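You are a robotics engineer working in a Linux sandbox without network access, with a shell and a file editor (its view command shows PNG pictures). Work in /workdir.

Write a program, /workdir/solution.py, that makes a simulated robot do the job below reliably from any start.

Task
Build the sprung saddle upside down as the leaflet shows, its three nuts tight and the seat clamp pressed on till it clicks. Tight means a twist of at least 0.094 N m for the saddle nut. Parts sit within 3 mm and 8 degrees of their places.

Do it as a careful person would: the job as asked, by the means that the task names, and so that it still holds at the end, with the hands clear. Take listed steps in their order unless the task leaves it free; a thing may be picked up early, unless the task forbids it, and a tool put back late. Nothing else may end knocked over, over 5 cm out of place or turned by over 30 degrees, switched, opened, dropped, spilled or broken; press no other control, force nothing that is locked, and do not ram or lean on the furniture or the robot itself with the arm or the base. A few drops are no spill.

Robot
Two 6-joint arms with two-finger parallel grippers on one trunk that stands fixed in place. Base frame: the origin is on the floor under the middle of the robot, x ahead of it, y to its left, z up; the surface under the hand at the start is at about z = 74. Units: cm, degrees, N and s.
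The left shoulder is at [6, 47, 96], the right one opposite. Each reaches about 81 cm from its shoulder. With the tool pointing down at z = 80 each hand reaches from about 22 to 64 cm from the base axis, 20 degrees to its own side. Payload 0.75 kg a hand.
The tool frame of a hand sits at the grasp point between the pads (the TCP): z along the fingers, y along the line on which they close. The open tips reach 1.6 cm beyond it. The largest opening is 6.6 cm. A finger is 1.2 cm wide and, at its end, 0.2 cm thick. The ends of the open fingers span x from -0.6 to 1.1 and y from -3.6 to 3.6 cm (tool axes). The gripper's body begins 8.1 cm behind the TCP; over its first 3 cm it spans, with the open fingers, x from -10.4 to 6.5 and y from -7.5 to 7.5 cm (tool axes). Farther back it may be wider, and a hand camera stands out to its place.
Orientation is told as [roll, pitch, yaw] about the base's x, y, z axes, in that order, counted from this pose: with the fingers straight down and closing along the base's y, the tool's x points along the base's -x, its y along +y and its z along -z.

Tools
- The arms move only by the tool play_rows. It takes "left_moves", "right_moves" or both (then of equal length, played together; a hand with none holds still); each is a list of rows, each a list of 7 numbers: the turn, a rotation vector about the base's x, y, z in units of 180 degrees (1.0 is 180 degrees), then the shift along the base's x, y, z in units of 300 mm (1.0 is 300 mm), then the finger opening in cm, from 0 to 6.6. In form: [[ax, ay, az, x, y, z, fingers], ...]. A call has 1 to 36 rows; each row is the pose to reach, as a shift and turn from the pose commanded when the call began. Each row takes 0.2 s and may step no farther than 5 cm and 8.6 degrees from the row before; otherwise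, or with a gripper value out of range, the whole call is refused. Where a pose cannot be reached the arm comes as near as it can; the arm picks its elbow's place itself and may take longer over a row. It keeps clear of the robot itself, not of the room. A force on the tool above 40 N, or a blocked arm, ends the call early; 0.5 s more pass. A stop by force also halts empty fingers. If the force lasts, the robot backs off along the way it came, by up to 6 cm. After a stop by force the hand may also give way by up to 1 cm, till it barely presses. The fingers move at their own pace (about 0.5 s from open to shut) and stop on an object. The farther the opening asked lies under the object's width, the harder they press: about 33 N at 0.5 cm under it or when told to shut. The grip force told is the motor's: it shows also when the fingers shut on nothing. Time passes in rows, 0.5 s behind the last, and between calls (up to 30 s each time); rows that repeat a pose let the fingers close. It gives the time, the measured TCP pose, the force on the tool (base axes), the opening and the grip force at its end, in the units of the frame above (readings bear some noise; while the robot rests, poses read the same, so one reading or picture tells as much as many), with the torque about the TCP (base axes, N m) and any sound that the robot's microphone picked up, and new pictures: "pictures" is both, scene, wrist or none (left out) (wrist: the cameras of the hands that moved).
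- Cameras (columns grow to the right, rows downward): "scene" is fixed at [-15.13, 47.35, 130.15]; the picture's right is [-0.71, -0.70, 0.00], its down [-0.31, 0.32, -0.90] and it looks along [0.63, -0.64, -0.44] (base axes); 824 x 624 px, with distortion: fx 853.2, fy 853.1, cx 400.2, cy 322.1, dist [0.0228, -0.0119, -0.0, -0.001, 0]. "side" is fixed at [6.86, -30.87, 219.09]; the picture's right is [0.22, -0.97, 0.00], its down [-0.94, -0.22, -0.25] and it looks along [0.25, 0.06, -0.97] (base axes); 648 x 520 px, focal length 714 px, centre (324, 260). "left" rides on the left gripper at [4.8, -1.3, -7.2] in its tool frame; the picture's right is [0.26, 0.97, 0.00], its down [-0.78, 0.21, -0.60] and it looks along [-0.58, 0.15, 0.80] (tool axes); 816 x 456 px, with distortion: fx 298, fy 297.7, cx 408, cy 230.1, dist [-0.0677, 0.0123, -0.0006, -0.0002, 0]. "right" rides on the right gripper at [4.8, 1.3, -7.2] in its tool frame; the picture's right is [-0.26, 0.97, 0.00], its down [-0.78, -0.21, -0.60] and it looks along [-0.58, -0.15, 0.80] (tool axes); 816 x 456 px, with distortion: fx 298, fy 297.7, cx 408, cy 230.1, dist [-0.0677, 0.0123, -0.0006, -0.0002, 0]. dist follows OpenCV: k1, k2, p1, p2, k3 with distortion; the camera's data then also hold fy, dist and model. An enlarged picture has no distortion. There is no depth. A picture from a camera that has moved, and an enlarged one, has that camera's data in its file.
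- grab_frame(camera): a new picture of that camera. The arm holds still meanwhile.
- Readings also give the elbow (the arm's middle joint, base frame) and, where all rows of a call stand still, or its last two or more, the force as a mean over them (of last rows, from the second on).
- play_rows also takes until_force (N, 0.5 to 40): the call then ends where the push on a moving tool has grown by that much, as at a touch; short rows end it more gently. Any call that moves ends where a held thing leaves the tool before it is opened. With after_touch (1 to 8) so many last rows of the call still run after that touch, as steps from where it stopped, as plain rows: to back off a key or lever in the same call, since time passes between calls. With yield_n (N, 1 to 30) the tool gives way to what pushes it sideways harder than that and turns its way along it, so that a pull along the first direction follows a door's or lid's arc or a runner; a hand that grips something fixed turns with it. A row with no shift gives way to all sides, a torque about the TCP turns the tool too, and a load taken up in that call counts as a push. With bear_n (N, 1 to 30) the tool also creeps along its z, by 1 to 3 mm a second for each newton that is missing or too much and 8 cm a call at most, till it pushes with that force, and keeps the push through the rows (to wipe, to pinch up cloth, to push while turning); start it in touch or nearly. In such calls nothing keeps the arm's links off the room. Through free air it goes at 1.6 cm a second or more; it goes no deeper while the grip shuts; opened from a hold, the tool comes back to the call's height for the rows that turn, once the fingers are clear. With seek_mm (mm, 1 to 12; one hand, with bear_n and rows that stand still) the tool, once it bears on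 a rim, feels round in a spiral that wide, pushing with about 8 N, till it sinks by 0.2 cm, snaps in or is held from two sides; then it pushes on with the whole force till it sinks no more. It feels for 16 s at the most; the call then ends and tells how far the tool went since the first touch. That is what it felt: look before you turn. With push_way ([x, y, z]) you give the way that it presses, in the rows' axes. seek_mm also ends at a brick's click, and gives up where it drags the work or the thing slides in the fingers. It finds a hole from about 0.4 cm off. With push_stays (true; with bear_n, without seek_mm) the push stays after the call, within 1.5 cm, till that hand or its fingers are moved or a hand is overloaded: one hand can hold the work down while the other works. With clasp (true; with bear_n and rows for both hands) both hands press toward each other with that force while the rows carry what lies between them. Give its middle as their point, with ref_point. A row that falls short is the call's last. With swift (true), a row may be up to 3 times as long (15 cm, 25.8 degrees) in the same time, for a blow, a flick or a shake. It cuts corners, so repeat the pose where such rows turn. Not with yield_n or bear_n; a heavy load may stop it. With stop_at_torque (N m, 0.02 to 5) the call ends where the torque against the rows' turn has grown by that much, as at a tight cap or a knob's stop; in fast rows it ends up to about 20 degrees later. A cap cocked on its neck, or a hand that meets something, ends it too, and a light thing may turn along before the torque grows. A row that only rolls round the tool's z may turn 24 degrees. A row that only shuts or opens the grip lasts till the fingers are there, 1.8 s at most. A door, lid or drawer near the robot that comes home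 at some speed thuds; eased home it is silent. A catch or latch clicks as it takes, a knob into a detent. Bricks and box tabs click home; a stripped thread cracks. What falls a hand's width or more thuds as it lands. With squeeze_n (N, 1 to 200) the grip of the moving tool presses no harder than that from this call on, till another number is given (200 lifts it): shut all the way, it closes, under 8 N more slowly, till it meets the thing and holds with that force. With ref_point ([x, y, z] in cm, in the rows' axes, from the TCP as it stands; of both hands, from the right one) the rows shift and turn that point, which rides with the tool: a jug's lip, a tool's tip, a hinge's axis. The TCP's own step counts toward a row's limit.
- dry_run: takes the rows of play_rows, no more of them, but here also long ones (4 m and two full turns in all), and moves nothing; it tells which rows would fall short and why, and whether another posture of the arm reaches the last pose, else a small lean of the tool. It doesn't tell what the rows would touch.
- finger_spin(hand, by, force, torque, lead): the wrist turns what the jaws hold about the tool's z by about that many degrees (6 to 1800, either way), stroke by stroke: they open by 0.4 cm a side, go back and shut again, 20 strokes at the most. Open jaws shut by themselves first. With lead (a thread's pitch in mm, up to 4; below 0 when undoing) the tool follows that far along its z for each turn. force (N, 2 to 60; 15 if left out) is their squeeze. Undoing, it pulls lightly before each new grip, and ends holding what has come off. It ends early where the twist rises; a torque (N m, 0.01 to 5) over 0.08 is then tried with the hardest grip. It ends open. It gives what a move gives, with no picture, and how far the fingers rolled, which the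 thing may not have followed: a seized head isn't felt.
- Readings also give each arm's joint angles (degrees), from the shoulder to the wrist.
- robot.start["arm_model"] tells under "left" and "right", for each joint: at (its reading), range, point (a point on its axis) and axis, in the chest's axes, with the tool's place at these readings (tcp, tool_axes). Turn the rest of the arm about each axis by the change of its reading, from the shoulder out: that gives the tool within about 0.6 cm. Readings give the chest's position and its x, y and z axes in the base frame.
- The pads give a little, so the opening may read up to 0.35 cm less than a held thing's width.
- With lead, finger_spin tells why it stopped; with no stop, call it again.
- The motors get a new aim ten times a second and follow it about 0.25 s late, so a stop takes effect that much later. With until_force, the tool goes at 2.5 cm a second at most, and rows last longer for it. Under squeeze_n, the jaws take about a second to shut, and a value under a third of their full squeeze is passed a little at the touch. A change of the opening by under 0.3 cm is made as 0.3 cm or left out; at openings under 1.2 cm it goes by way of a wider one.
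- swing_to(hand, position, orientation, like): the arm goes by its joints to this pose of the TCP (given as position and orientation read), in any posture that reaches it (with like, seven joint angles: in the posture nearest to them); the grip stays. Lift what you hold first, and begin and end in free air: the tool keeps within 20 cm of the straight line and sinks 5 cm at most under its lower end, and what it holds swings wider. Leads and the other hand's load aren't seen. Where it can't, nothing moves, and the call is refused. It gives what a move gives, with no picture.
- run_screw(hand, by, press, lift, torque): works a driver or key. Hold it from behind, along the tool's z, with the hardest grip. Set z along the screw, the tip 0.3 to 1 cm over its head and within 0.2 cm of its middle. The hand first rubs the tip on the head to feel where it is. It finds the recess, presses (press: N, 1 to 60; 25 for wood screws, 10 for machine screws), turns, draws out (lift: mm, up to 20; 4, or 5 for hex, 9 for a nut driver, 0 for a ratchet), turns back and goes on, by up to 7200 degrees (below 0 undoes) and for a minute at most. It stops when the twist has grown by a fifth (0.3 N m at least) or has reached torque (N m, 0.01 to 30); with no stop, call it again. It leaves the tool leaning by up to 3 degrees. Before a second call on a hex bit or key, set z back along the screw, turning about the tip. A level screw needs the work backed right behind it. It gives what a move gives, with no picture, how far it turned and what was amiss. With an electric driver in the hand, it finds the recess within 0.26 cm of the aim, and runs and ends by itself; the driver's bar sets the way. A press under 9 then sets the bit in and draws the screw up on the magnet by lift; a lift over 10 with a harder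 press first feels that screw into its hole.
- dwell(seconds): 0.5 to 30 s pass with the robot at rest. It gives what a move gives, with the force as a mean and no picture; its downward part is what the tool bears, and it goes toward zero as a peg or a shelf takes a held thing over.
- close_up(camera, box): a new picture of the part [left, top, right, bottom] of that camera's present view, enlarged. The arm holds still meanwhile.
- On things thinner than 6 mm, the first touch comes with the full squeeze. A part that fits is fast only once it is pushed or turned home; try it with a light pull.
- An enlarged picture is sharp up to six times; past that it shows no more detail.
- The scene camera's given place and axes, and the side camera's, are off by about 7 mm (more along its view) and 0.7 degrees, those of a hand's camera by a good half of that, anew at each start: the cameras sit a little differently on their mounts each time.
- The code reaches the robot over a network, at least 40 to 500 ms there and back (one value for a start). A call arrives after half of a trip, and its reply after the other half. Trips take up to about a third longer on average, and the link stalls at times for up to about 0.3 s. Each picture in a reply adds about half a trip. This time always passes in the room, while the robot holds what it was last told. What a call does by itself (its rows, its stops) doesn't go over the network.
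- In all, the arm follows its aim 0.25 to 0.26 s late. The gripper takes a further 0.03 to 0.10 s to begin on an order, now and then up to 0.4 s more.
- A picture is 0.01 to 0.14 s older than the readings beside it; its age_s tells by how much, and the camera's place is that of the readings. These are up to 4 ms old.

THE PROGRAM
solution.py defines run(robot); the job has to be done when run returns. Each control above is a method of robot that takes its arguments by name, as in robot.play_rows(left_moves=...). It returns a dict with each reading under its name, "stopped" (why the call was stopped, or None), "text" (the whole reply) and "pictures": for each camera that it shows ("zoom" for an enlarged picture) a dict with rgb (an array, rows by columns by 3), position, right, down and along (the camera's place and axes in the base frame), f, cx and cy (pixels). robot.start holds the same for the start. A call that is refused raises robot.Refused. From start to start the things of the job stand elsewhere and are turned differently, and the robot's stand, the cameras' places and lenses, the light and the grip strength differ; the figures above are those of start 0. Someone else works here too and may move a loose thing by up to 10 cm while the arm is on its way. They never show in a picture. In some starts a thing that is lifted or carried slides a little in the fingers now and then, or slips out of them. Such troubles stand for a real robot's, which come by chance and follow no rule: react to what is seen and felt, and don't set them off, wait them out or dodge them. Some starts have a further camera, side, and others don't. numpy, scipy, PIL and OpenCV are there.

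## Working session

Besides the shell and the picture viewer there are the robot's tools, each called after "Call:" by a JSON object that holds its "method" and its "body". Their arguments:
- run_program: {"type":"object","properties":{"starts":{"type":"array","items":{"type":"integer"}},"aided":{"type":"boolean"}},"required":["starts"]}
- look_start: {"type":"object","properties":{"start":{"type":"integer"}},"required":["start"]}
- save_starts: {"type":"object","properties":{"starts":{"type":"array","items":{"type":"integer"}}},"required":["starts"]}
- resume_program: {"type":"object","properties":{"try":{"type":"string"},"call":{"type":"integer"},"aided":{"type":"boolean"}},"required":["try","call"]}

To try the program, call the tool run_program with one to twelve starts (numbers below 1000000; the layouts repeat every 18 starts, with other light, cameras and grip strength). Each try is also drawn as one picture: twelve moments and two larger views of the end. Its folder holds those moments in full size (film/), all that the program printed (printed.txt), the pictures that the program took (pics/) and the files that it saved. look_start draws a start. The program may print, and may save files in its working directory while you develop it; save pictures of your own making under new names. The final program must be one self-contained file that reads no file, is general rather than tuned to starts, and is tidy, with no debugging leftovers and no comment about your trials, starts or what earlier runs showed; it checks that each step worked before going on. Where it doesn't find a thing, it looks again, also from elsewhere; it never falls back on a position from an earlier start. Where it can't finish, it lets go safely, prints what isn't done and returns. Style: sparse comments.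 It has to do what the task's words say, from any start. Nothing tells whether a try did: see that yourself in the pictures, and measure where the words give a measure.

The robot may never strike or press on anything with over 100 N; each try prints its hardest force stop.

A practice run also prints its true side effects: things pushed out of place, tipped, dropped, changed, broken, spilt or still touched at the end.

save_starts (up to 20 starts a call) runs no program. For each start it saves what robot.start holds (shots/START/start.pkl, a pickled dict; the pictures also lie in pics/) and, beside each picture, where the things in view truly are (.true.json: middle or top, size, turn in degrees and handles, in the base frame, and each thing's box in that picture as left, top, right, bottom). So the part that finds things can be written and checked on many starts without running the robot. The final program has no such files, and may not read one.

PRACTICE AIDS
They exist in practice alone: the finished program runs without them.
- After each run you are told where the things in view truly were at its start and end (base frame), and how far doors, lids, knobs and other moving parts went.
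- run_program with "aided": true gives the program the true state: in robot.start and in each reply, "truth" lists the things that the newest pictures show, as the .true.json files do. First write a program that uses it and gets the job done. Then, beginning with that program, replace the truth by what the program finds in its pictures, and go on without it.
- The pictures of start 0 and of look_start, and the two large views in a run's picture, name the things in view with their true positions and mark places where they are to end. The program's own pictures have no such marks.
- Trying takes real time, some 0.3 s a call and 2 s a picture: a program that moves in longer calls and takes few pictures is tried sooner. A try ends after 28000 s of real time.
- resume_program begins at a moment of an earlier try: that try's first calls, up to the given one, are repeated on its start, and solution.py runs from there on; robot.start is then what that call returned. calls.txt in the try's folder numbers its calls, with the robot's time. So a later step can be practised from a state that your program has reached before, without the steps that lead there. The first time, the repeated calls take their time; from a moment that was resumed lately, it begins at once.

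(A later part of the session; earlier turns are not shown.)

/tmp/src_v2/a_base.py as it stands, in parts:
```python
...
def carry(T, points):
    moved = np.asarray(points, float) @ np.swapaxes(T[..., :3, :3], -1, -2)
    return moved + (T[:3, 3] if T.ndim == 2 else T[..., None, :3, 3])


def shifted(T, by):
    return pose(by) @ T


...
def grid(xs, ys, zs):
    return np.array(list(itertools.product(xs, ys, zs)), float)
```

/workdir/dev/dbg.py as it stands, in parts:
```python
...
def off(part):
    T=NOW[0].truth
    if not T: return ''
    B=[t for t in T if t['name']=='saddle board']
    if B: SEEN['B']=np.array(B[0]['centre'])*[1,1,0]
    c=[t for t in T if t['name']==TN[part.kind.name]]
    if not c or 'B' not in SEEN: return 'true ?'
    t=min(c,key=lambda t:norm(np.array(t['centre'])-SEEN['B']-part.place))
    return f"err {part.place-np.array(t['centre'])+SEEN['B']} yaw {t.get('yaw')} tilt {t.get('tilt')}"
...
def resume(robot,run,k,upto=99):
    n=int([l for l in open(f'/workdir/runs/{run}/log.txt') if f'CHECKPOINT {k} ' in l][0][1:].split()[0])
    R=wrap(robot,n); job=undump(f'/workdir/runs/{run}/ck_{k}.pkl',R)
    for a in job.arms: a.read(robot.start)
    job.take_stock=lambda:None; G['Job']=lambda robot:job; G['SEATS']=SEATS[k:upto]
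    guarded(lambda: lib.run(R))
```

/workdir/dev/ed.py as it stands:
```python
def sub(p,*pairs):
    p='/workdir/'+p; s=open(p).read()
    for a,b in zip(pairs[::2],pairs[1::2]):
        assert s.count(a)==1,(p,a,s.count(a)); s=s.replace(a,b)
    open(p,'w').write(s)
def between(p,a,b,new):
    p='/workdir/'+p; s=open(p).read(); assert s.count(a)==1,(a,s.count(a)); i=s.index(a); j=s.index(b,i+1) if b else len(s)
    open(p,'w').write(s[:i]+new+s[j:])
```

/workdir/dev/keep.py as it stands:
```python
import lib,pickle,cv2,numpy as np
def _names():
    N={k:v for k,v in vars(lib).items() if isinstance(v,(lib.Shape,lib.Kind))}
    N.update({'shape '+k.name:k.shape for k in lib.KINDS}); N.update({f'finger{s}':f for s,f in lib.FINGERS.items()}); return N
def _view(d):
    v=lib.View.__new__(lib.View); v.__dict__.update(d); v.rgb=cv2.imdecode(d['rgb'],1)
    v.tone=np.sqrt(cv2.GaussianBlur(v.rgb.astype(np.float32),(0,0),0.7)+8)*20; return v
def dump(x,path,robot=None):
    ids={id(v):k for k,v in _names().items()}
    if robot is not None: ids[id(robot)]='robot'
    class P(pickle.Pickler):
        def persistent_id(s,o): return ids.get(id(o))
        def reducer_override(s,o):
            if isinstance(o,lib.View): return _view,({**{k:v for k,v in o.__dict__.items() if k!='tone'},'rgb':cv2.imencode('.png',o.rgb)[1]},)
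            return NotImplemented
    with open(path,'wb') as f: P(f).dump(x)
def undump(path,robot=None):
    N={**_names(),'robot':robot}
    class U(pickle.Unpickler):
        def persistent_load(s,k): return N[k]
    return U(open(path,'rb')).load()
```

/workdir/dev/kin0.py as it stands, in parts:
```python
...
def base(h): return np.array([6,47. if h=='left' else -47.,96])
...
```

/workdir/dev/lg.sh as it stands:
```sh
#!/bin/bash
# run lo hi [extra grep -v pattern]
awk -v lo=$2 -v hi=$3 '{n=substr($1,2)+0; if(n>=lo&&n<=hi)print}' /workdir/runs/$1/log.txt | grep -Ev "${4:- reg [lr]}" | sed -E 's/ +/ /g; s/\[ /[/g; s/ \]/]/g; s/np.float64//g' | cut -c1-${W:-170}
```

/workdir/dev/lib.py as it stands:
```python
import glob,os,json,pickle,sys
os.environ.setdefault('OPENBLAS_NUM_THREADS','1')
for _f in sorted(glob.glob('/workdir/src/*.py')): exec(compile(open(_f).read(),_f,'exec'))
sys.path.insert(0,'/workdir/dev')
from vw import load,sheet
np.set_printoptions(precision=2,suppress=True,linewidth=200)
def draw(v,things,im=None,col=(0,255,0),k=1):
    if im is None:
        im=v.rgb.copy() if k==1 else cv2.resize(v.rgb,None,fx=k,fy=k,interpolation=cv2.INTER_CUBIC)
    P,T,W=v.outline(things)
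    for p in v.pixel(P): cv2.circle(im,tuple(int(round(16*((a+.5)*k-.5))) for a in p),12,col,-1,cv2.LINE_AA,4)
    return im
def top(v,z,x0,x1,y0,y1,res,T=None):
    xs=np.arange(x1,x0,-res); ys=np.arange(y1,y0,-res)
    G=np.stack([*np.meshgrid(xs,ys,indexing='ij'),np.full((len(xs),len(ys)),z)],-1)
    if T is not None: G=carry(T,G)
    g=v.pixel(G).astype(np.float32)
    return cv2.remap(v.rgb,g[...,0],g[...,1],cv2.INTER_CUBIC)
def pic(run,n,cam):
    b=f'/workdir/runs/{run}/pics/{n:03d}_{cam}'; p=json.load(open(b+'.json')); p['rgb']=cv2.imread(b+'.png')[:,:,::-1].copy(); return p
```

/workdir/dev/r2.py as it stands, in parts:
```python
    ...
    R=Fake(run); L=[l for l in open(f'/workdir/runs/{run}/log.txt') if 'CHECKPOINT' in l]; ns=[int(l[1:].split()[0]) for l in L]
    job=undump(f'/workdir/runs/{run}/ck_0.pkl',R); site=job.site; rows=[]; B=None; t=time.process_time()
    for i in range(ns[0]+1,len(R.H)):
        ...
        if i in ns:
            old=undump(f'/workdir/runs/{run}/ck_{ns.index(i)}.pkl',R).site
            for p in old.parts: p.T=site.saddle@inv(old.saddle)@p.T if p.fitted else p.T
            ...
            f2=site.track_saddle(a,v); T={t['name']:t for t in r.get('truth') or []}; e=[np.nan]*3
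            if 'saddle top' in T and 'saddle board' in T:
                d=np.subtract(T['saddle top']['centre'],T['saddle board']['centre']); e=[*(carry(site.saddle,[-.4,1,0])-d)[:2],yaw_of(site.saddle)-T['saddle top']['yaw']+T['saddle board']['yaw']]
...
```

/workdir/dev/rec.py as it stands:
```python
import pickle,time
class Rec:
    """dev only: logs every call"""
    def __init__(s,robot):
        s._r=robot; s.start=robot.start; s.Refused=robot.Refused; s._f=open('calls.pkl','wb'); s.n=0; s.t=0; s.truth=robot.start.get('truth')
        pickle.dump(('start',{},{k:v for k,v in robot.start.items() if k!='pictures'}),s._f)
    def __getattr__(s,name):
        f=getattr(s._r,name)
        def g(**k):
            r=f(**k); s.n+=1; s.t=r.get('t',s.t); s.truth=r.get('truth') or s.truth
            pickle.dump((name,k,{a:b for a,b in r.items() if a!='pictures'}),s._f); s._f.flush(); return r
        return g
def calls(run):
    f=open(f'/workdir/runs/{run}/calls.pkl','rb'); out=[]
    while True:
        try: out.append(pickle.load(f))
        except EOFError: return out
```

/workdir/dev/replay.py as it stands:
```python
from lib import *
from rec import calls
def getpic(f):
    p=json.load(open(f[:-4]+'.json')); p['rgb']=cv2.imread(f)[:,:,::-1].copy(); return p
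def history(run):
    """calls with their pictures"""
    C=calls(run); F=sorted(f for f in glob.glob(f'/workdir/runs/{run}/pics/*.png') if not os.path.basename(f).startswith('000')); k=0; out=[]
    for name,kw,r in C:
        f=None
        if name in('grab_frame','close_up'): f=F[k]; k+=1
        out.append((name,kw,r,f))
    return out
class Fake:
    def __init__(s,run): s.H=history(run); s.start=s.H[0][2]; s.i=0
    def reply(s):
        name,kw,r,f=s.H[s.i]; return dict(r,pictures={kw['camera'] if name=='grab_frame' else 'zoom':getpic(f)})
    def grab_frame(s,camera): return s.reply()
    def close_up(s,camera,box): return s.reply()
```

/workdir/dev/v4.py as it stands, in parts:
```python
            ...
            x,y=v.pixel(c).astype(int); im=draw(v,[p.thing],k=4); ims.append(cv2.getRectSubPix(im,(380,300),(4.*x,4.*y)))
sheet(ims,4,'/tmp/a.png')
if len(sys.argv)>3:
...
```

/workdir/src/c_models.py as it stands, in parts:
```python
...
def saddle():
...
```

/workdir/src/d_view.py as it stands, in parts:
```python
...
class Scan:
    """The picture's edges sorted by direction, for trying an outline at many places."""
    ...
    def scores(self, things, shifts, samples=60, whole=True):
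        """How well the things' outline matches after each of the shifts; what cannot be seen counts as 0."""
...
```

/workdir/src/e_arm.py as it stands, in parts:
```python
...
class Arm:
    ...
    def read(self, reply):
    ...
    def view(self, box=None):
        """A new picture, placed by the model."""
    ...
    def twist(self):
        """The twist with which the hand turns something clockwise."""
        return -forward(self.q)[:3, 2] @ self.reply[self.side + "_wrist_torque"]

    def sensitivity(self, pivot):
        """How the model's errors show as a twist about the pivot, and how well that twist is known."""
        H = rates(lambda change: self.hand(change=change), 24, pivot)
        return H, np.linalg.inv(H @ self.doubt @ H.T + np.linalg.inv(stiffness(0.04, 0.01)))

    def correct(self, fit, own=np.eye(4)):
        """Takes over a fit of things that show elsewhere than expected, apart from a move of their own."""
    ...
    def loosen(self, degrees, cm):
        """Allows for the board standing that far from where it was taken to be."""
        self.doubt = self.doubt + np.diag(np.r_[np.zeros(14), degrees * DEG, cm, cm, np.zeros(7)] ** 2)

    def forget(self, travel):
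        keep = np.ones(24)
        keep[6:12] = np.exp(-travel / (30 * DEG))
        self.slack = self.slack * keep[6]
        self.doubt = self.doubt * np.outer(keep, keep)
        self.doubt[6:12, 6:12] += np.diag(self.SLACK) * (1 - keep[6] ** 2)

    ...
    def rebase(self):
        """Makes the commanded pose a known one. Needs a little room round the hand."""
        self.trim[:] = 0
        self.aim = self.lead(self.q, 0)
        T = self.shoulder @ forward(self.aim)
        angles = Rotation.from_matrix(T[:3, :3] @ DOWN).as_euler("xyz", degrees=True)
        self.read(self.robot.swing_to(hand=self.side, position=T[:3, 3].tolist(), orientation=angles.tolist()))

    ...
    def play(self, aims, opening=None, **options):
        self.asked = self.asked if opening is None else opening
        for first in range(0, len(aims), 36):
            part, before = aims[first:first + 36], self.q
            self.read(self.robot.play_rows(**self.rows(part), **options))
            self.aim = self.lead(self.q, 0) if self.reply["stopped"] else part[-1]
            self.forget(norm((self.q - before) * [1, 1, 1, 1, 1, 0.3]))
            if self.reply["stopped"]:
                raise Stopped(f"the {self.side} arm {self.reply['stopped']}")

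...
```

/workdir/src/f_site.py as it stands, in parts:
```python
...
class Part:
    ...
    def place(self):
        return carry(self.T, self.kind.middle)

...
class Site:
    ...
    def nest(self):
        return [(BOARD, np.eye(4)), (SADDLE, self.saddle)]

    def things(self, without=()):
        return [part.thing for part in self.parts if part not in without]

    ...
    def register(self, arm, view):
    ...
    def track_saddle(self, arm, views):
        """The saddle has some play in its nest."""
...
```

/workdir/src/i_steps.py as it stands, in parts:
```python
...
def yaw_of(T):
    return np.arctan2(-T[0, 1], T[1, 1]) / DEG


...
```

```bash
cd /workdir; python - <<'E'
import sys; sys.path.insert(0,'dev')
from ed import *
sub('dev/replay.py',"F=sorted(f for f in glob.glob(f'/workdir/runs/{run}/pics/*.png') if not os.path.basename(f).startswith('000'))","F=sorted((f for f in glob.glob(f'/workdir/runs/{run}/pics/*.png') if not os.path.basename(f).startswith('000')),key=lambda f:int(os.path.basename(f).split('_')[0]))")
E
timeout 500 python dev/r2.py 020_start2; df -h /workdir | tail -1; du -sh runs
```

```text
020_start2 137 cpu 12
 pct 2,10,50,90,98
 [[  0.04  49.44   0.01   0.     0.     0.    -0.13  -0.07  -0.81]
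 [  0.5   78.     0.03   0.38  29.8    0.02  -0.1   -0.05  -0.52]
 [  0.83 178.     0.32   0.63 208.     0.23  -0.04   0.    -0.18]
 [  0.9  289.     1.54   0.71 553.6    0.95   0.04   0.08   0.43]
 [  0.93 338.84   5.1    0.77 780.36   2.28   0.05   0.22   0.56]]
[[631.     0.03 137.     0.01   0.     0.     0.    -0.06  -0.05  -0.15]
 [639.     0.08 193.     0.03   0.56  85.     0.03  -0.05  -0.06  -0.18]
 [648.     0.05 158.     0.     0.48  38.     0.04  -0.05  -0.06  -0.18]
 [652.     0.04  70.     0.01   0.39  55.     0.09  -0.05  -0.06  -0.18]
 [658.     0.02 101.     0.01   0.49  68.     0.43  -0.03  -0.08  -0.3 ]
 [798.     0.05 170.     0.01   0.     0.     0.    -0.05  -0.03   0.43]
 [806.     0.05 134.     0.02   0.     0.     0.    -0.05  -0.03   0.43]
 [816.     0.04 117.     0.01   0.65   8.     0.01  -0.05  -0.03   0.43]
 [820.     0.04 231.     0.     0.     0.     0.    -0.05  -0.03   0.43]
 [826.     0.05 236.     0.     0.     0.     0.    -0.05  -0.03   0.43]
 [831.     0.11  93.     0.36   0.36  28.     0.06  -0.05  -0.03   0.43]
 [844.     0.03 164.     0.12   0.63 457.     2.42  -0.97  -0.43  -2.02]
 [880.     0.88 209.     1.52   0.2  191.     0.06   0.04   0.22  -0.63]]
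/dev/vda        252G  3.8G   78G   5% /
1.8G	runs
```

```bash
cd /workdir; dev/lg.sh 020_start2 600 670 xxx | head -70;  dev/lg.sh 020_start2 790 850 xxx | head -50
```

```text
[601 862s] >> the right hand does not get to its place
[601 862s] recover
[607 868s] reg FAILED
[608 868s] nut 0.85 behind 0.1 nut [8.65 7.2 85.35] yaw -106 tilt 0.0 err [1.05 0.5 0.05] yaw -136.0 tilt 0
[610 872s] settled 2 [[0.5, -0.5, 0.4]]
[612 874s] stroke 92 True stopped twist -0.096 open 1.23
[615 876s] reg right 0.41 218 [-0. 0.02 0.01] [-0.1 0. 0.1] chi 0.1
[616 876s] nut 0.15 behind 0.3 nut [8.64 7.2 85.33] yaw -111 tilt 0.0 err [1.04 0.5 0.03] yaw -141.0 tilt 0
[617 878s] settled 1 [[-0.2, -0.4, -1.0]]
[621 882s] trial 0.19 open 1.23
[623 883s] reg FAILED
[624 883s] nut 0.58 behind -3.5 nut [8.54 7.21 85.31] yaw -115 tilt 0.0 err [1.04 0.51 0.01] yaw -145.0 tilt 0
[624 883s] >> nut on the left stud: tightened with 0.15 N m
[625 886s] >> done: nut on the left stud
[626 887s] CHECKPOINT 9 nut on the right stud cpu 37
[629 892s] pick left nut [-10.51 29.02 76.07] yaw 0 tilt 2.0 err [-0.51 -0.18 0.07] yaw -91.0 tilt 0 lean 2 q [-45. 31. 104. -4. 47. -44.]
[631 896s] reg FAILED
[632 896s] sight 0.76 nut [-8.97 29.67 76.09] yaw -1 tilt 0.1 err [1.03 0.47 0.09] yaw -91.0 tilt 0
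[632 896s] >> the nut has moved
[632 896s] recover
[637 901s] pick left nut [-8.97 29.67 76.09] yaw -1 tilt 0.1 err [1.03 0.47 0.09] yaw -91.0 tilt 0 lean 0 q [-44. 32. 102. -1. 47. 15.]
[639 904s] reg FAILED
[640 904s] sight 0.76 nut [-8.93 29.69 76.1] yaw -1 tilt 0.7 err [1.07 0.49 0.1] yaw -91.0 tilt 0
[641 907s] settled 1 [[1.2, -0.2, -0.3]]
[644 911s] settled 3 [[-0.1, 0.2, 0.3]]
[648 916s] reg FAILED
[649 916s] grip 0.68 open 1.23 at [0.38 0.02 1.69] nut [-8.98 29.68 79.14] yaw -1 tilt 0.2 err [1.12 0.48 0.14] yaw -91.0 tilt 0
[649 916s] set_down left (array([-12. , 12. , 75.22]), (0.0))
[652 921s] reg FAILED
[653 921s] grip 0.6 open 1.23 at [0.37 0.02 1.72] nut [-11.94 12.03 77.76] yaw -60 tilt 0.1 err [1.06 0.43 0.06] yaw -150.0 tilt 0
[654 923s] settled 1 [[-0.5, 0.5, -0.5]]
[655 924s] settled 1 [[-0.5, -0.1, 0.1]]
[658 928s] reg FAILED
[659 928s] sight 0.6 nut [-11.99 11.98 75.28] yaw -60 tilt 0.1 err [1.11 0.48 0.08] yaw -150.0 tilt 0
[662 934s] pick right nut [-11.99 11.98 75.28] yaw -60 tilt 0.1 err [1.11 0.48 0.08] yaw -150.0 tilt 0 lean 12 q [59. 44. 81. 3. 44. -1.]
[664 939s] reg FAILED
[665 939s] sight 0.7 nut [-12.05 12.05 75.27] yaw -60 tilt 0.1 err [1.05 0.55 0.07] yaw -150.0 tilt 0
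[668 945s] settled 3 [[-0.1, 0.5, -2.9]]
[670 948s] settled 2 [[-0.3, -0.1, -1.0]]
[790 1125s] reg FAILED
[791 1125s] nut 0.88 behind -6.2 nut [7.98 -4.67 85.37] yaw 125 tilt 0.0 err [1.08 0.53 0.07] yaw 155.0 tilt 0
[791 1125s] >> nut on the right stud: tightened with 0.19 N m
[792 1128s] >> done: nut on the right stud
[793 1129s] CHECKPOINT 10 nut on the nose stud cpu 41
[796 1133s] pick left nut [-10.64 23.53 76.1] yaw 0 tilt 21.3 err [-0.44 -0.07 0.1] yaw -91.0 tilt 0 lean 4 q [-52. 35. 96. 2. 47. -56.]
[798 1138s] reg FAILED
[799 1138s] sight 0.34 nut [-9.31 24.19 76.12] yaw 2 tilt 21.4 err [0.89 0.59 0.12] yaw -91.0 tilt 0
[799 1138s] >> the nut has moved
[799 1138s] recover
[804 1142s] pick left nut [-9.31 24.19 76.12] yaw 2 tilt 21.4 err [0.89 0.59 0.12] yaw -91.0 tilt 0 lean 4 q [-50. 36. 94. 3. 50. -56.]
[806 1144s] reg FAILED
[807 1144s] sight 0.32 nut [-9.07 24.19 76.07] yaw 2 tilt 22.9 err [1.13 0.59 0.07] yaw -91.0 tilt 0
[808 1147s] settled 1 [[-0.5, 0.3, -0.6]]
[812 1153s] settled 4 [[0.4, 0.1, 0.0]]
[816 1158s] reg FAILED
[817 1158s] grip 0.5 open 1.23 at [0.79 0.02 1.72] nut [-9.05 24.13 79.18] yaw 1 tilt 1.6 err [1.05 0.53 0.08] yaw -90.0 tilt 0
[817 1158s] set_down left None
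[820 1161s] reg FAILED
[821 1161s] grip 0.67 open 1.23 at [0.79 0.02 1.71] nut [-11.91 25.88 77.85] yaw -31 tilt 1.6 err [1.09 0.48 0.05] yaw -120.0 tilt 2
[822 1164s] settled 1 [[0.7, -0.1, 0.5]]
[823 1165s] settled 1 [[0.3, -0.1, 0.3]]
[826 1169s] reg FAILED
[827 1169s] sight 0.69 nut [-11.91 25.96 75.3] yaw -30 tilt 0.1 err [1.09 0.46 0.1] yaw -120.0 tilt 0
[829 1169s] pick left nut [-11.91 25.96 75.3] yaw -30 tilt 0.1 err [1.09 0.46 0.1] yaw -120.0 tilt 0 lean 25 q [-40. 38. 96. -28. 60. 126.]
[831 1175s] reg FAILED
[832 1175s] sight 0.69 nut [-11.91 25.94 75.25] yaw -30 tilt 0.1 err [1.09 0.44 0.05] yaw -120.0 tilt 0
[833 1178s] settled 1 [[-1.3, -0.1, -1.2]]
[836 1182s] settled 3 [[0.1, 0.2, -1.1]]
[840 1188s] reg FAILED
[841 1188s] grip 0.64 open 1.26 at [0.64 0.02 1.63] nut [-11.8 25.87 78.53] yaw -30 tilt 0.3 err [1.1 0.47 0.03] yaw -120.0 tilt 0
[844 1193s] reg left 0.53 618 [-0.04 0.03 0.05] [-0.2 -0.2 0.4] chi 1.2
[845 1193s] grip 0.86 open 1.23 at [0.67 0.03 1.6] nut [-7.69 1.92 85.33] yaw 57 tilt 0.4 err [1.11 0.52 0.03] yaw -33.0 tilt 0
[846 1195s] settled 1 [[-0.6, 0.3, -0.3]]
[847 1195s] reg left 0.51 589 [-0.03 0.02 0.01] [-0.1 -0.1 -0.2] chi 1.1
[848 1195s] grip 0.86 open 1.23 at [0.65 0.03 1.63] nut [-7.75 1.87 84.04] yaw 57 tilt 0.3 err [1.15 0.57 0.04] yaw -33.0 tilt 1
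```

```bash
cd /workdir; cat > /tmp/t.py <<'E'
import sys; sys.path.insert(0,'/workdir/dev')
from replay import *
from keep import *
run='020_start2'
R=Fake(run); L=[l for l in open(f'/workdir/runs/{run}/log.txt') if 'CHECKPOINT' in l]; ns=[int(l[1:].split()[0]) for l in L]
job=undump(f'/workdir/runs/{run}/ck_0.pkl',R); site=job.site; ims=[]
for i in range(ns[0]+1,660):
    name,kw,r,f=R.H[i]; R.i=i
    if i in ns:
        old=undump(f'/workdir/runs/{run}/ck_{ns.index(i)}.pkl',R).site
        for p in old.parts: p.T=site.saddle@inv(old.saddle)@p.T if p.fitted else p.T
        site.parts=old.parts
    if name in('play_rows','swing_to'):
        for a in job.arms: q=a.q; a.read(r); a.forget(norm((a.q-q)*[1,1,1,1,1,.3]))
    if name=='grab_frame':
        a=job.arms[kw['camera']=='right']; v=[a.view()]; f1=site.register(a,v[0])
        if R.H[i+1][0]=='close_up': R.i=i+1; v.append(a.view([0]))
        f2=site.track_saddle(a,v)
        if i>560:
            T={t['name']:t for t in r.get('truth') or []}
            print(i,a.side,round(f1.score,2),f1.count,round(f2.score,2),f2.count,site.saddle[:2,3],[(T[k]['centre'],T[k]['yaw']) for k in('saddle board','saddle top') if k in T])
        if i in(631,648,652,658): ims.append(draw(v[0],site.nest))
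cv2.imwrite('/tmp/a.png',np.vstack([np.hstack(ims[:2]),np.hstack(ims[2:])])[:,:,::-1])
E
python /tmp/t.py
```

```text
564 right 0.84 293 0.7 484 [-0.42 -0.03] [([44.5, -12.0, 76.4], -90.0), ([43.7, -11.1, 80.5], -89.0)]
573 right 0.92 48 0.73 214 [-0.45 -0.04] [([44.5, -12.0, 76.4], -90.0), ([43.7, -11.1, 80.5], -89.0)]
585 right 0.73 218 0.7 388 [0.32 0.01] [([44.8, -11.8, 76.4], -90.0), ([44.7, -10.8, 80.5], -89.0)]
596 right 0.86 207 0.65 183 [0.34 0.02] [([45.6, -11.5, 76.4], -91.0), ([45.6, -10.5, 80.5], -90.0)]
607 right 0.93 172 0.7 169 [ 0.34 -0.02] [([45.6, -11.5, 76.4], -91.0), ([45.6, -10.5, 80.5], -90.0)]
615 right 0.92 118 0.67 155 [ 0.34 -0.03] [([45.6, -11.5, 76.4], -91.0), ([45.6, -10.5, 80.5], -90.0)]
623 right 0.88 131 0.63 128 [ 0.26 -0.05] [([45.6, -11.5, 76.4], -91.0), ([45.5, -10.5, 80.5], -90.0)]
631 left 0.03 137 0.0 0 [ 0.26 -0.05] [([45.6, -11.5, 76.4], -91.0), ([45.5, -10.5, 80.5], -90.0)]
639 left 0.08 193 0.56 85 [ 0.26 -0.05] [([45.6, -11.5, 76.4], -91.0), ([45.5, -10.5, 80.5], -90.0)]
648 left 0.05 158 0.48 38 [ 0.26 -0.05] [([45.6, -11.5, 76.4], -91.0), ([45.5, -10.5, 80.5], -90.0)]
652 left 0.04 70 0.39 55 [ 0.26 -0.05] [([45.6, -11.5, 76.4], -91.0), ([45.5, -10.5, 80.5], -90.0)]
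658 left 0.02 101 0.49 68 [ 0.28 -0.07] [([45.6, -11.5, 76.4], -91.0), ([45.5, -10.5, 80.5], -90.0)]
```

View /tmp/a.png

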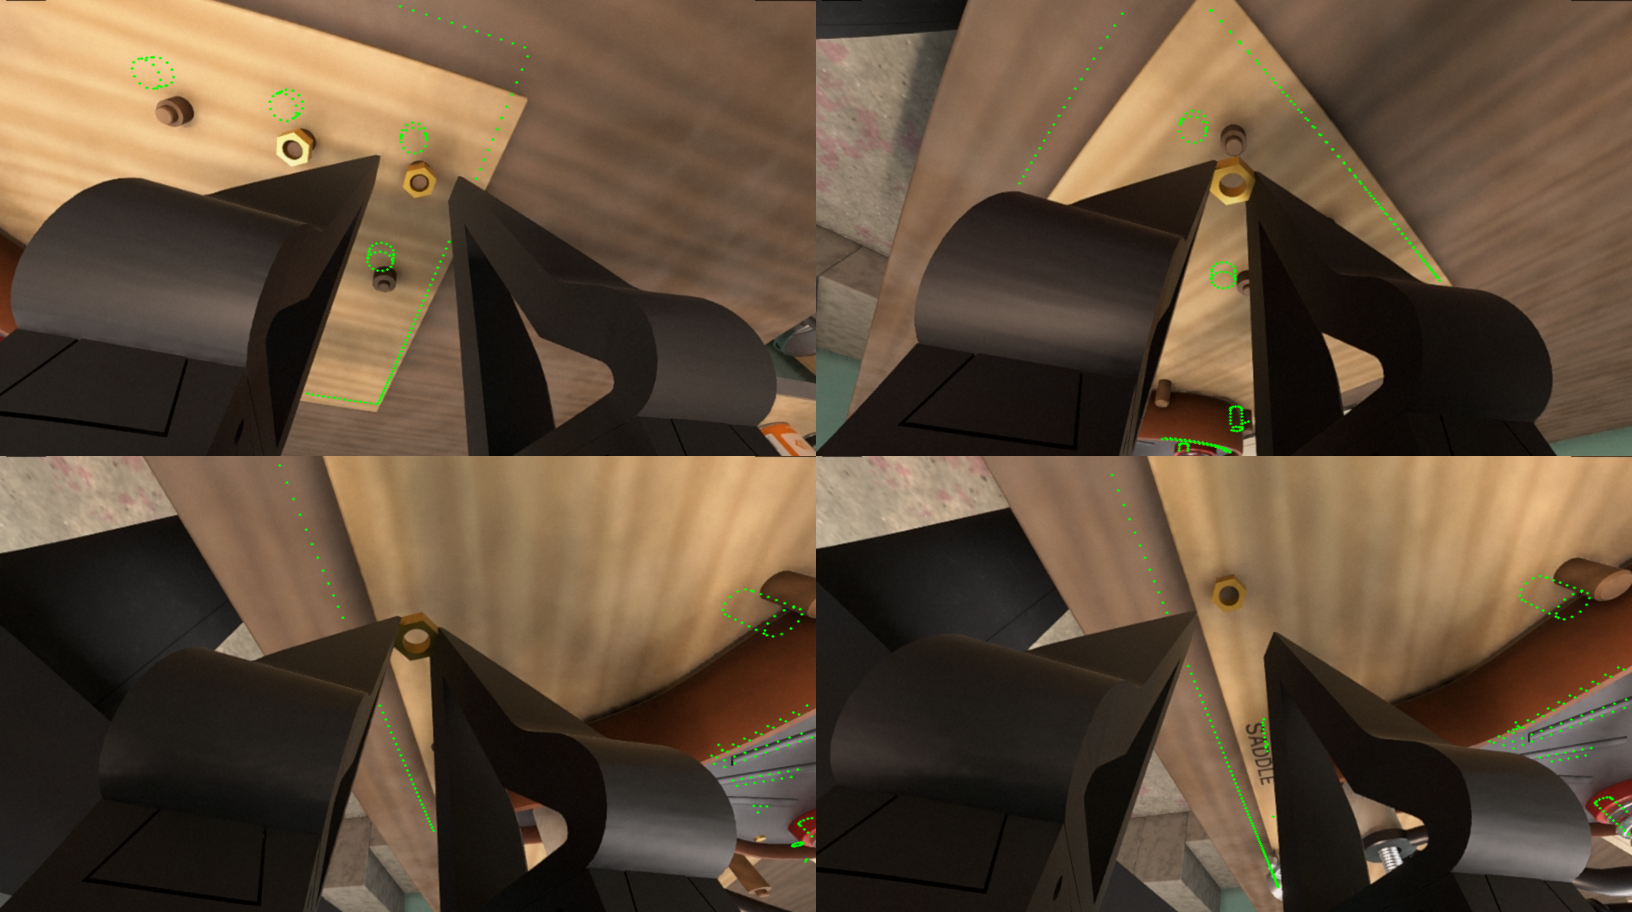

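```bash
cd /workdir; cat > /tmp/t.py <<'E'
import sys; sys.path.insert(0,'/workdir/dev')
from replay import *
from keep import *
run='020_start2'
R=Fake(run); L=[l for l in open(f'/workdir/runs/{run}/log.txt') if 'CHECKPOINT' in l]; ns=[int(l[1:].split()[0]) for l in L]
job=undump(f'/workdir/runs/{run}/ck_0.pkl',R); site=job.site; ims=[]
for i in range(ns[0]+1,660):
    name,kw,r,f=R.H[i]; R.i=i
    if i in ns:
        old=undump(f'/workdir/runs/{run}/ck_{ns.index(i)}.pkl',R).site
        for p in old.parts: p.T=site.saddle@inv(old.saddle)@p.T if p.fitted else p.T
        site.parts=old.parts
    if name in('play_rows','swing_to'):
        for a in job.arms: q=a.q; a.read(r); a.forget(norm((a.q-q)*[1,1,1,1,1,.3]))
    if name=='grab_frame':
        a=job.arms[kw['camera']=='right']; v=[a.view()]
        if i>630:
            view=v[0]; view.screens = view.fingers + site.things() + site.nest[1:]
            steps = np.linspace(-2, 2, 25); shifts = grid(steps, steps, [0])
            sc=Scan(view, 3).scores(site.nest[:1], shifts, 200, whole=False); k=np.argsort(-sc)[:5]
            print(i,[(shifts[j][:2],round(sc[j],2)) for j in k])
            d=a.doubt; a.loosen(1,.5); pivot=carry(view.T,20*Z)
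            for st in [shifts[k[0]],np.array([1.1,.5,0]),np.array([1.6,.5,0])]:
                F=Fit([(view,site.nest[:1])],pivot,a.sensitivity(pivot)[1],(14,9,6,4,3),np.r_[0*Z,st]); print('  ',st,round(F.score,2),F.count,F.twist[:3]/DEG,F.twist[3:])
            a.doubt=d
        f1=site.register(a,v[0])
        if R.H[i+1][0]=='close_up': R.i=i+1; v.append(a.view([0]))
        f2=site.track_saddle(a,v)
        if i>560: print(i,a.side,a.base[:3,3],yaw_of(a.base))
E
python /tmp/t.py
```

```text
564 right [-38.72 -34.67  95.81] 0.8599176920370786
573 right [-38.72 -34.67  95.81] 0.8603941933187549
585 right [-39.08 -34.78  95.81] 0.8786069139903786
596 right [-39.17 -35.87  95.82] 1.887019853163972
607 right [-39.11 -35.92  95.82] 1.934838310475767
615 right [-39.11 -35.91  95.82] 1.9276731274247103
623 right [-39.09 -35.93  95.82] 1.93742722204614
631 [(array([1.67, 0.5 ]), np.float32(0.45)), (array([1.5, 0.5]), np.float32(0.44)), (array([1.67, 0.67]), np.float32(0.43)), (array([1.5 , 0.67]), np.float32(0.43)), (array([1.83, 0.5 ]), np.float32(0.4))]
   [1.67 0.5  0.  ] 0.26 215 [-0.04 -0.08  0.89] [1.42 0.48 0.04]
   [1.1 0.5 0. ] 0.15 179 [-0.   -0.01  0.51] [0.78 0.36 0.01]
   [1.6 0.5 0. ] 0.26 215 [-0.04 -0.08  0.89] [1.42 0.48 0.04]
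631 left [-38.88  58.96  96.03] -0.09362250521464888
639 [(array([1.5 , 0.67]), np.float32(0.38)), (array([1.5, 0.5]), np.float32(0.37)), (array([1.33, 0.67]), np.float32(0.37)), (array([1.67, 0.67]), np.float32(0.36)), (array([1.17, 0.67]), np.float32(0.35))]
   [1.5  0.67 0.  ] 0.2 231 [-0.03 -0.03  1.19] [1.54 0.54 0.03]
   [1.1 0.5 0. ] 0.24 225 [-0.04 -0.04  0.76] [0.99 0.5  0.03]
   [1.6 0.5 0. ] 0.2 231 [-0.03 -0.03  1.2 ] [1.54 0.55 0.03]
639 left [-38.88  58.96  96.03] -0.09346267541732549
648 [(array([1.5 , 0.67]), np.float32(0.39)), (array([1.67, 0.67]), np.float32(0.37)), (array([1.33, 0.67]), np.float32(0.36)), (array([1.17, 0.67]), np.float32(0.33)), (array([1.5, 0.5]), np.float32(0.32))]
   [1.5  0.67 0.  ] 0.18 185 [-0.02 -0.01  1.41] [1.46 0.7  0.02]
   [1.1 0.5 0. ] 0.15 170 [-0.01 -0.01  0.7 ] [0.64 0.56 0.01]
   [1.6 0.5 0. ] 0.19 180 [-0.01 -0.02  1.15] [1.48 0.62 0.02]
648 left [-38.88  58.96  96.03] -0.09346267541732549
652 [(array([1.33, 0.5 ]), np.float32(0.36)), (array([1.33, 0.33]), np.float32(0.34)), (array([1.17, 0.5 ]), np.float32(0.32)), (array([1.33, 0.67]), np.float32(0.31)), (array([1.17, 0.67]), np.float32(0.29))]
   [1.33 0.5  0.  ] 0.41 49 [-0.02 -0.02  0.85] [1.2  0.32 0.02]
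   [1.1 0.5 0. ] 0.41 49 [-0.02 -0.02  0.85] [1.2  0.32 0.02]
   [1.6 0.5 0. ] 0.41 49 [-0.02 -0.02  0.84] [1.2  0.32 0.02]
652 left [-38.88  58.96  96.03] -0.09346267541732549
658 [(array([1.17, 0.5 ]), np.float32(0.45)), (array([1.33, 0.5 ]), np.float32(0.44)), (array([1.17, 0.67]), np.float32(0.42)), (array([1.33, 0.33]), np.float32(0.42)), (array([1.33, 0.67]), np.float32(0.39))]
   [1.17 0.5  0.  ] 0.35 92 [ 0.   -0.01  0.66] [0.94 0.5  0.01]
   [1.1 0.5 0. ] 0.34 92 [ 0.   -0.01  0.66] [0.94 0.5  0.01]
   [1.6 0.5 0. ] 0.28 88 [-0.01 -0.01  0.9 ] [1.13 0.35 0.01]
658 left [-38.88  58.96  96.04] -0.09487360716843304
```

```bash
cd /workdir; python - <<'E'
import sys; sys.path.insert(0,'dev')
from ed import *
between('src/f_site.py',"    def register(self, arm, view):","    def track_saddle(",'''    def fit_board(self, arm, view):
        arm.place(view)
        view.screens = view.fingers + self.things() + self.nest[1:]
        pivot = carry(view.T, 20 * Z)
        prior = arm.sensitivity(pivot)[1]
        spread = (np.sqrt(np.diag(np.linalg.inv(prior))) * view.f[0] / [1, 1, 1, 20, 20, 20]).max()
        reaches = np.geomspace(np.clip(4 * spread, 6, 16), 3, 4).round().astype(int)
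        return Fit([(view, self.nest[:1])], pivot, prior, reaches)

    def register(self, arm, view):
        fit, before = self.fit_board(arm, view), (arm.base, arm.doubt)
        if fit.score < 0.45 and fit.count > 80:
            steps = np.linspace(-2.4, 2.4, 33)
            shifts = grid(steps, steps, [0])
            scores = Scan(view, 3).scores(self.nest[:1], shifts, 200, whole=False) - 0.03 * norm(shifts, axis=1)
            arm.base = shifted(arm.base, -shifts[scores.argmax()])
            arm.loosen(1.5, 1.5)
            wide = self.fit_board(arm, view)
            if wide.score > max(fit.score + 0.15, 0.5):
                fit = wide
            else:
                arm.base, arm.doubt = before
        if fit.score > 0.33 and fit.count > 30:
            arm.correct(fit)
        arm.place(view)
        return fit

''')
E
sed -n 1,8p dev/ed.py; grep -n "def track_saddle" src/f_site.py; timeout 500 python dev/r2.py 020_start2 020_start6
```

```text
def sub(p,*pairs):
    p='/workdir/'+p; s=open(p).read()
    for a,b in zip(pairs[::2],pairs[1::2]):
        assert s.count(a)==1,(p,a,s.count(a)); s=s.replace(a,b)
    open(p,'w').write(s)
def between(p,a,b,new):
    p='/workdir/'+p; s=open(p).read(); assert s.count(a)==1,(a,s.count(a)); i=s.index(a); j=s.index(b,i+1) if b else len(s)
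    open(p,'w').write(s[:i]+new+s[j:])
188:    def track_saddle(self, arm, views):
020_start2 137 cpu 12
 pct 2,10,50,90,98
 [[  0.62  49.44   0.03   0.     0.     0.    -0.13  -0.06  -0.76]
 [  0.76  78.     0.09   0.47  34.6    0.01  -0.09  -0.05  -0.47]
 [  0.84 177.     0.38   0.64 208.     0.23  -0.04  -0.    -0.18]
 [  0.9  289.     1.33   0.71 553.6    0.92   0.02   0.05   0.45]
 [  0.93 338.84   3.29   0.77 780.36   1.85   0.04   0.08   0.56]]
[]
020_start6 107 cpu 10
 pct 2,10,50,90,98
 [[  0.55  51.12   0.05   0.     0.     0.    -0.19  -0.09  -0.49]
 [  0.65 108.6    0.13   0.     0.     0.    -0.13  -0.06  -0.41]
 [  0.85 168.     0.55   0.64 279.     0.2   -0.03  -0.01  -0.05]
 [  0.91 265.8    2.54   0.71 784.     0.83   0.01   0.02   0.56]
 [  0.94 278.88   4.24   0.75 921.24   1.63   0.02   0.04   0.9 ]]
[]
```

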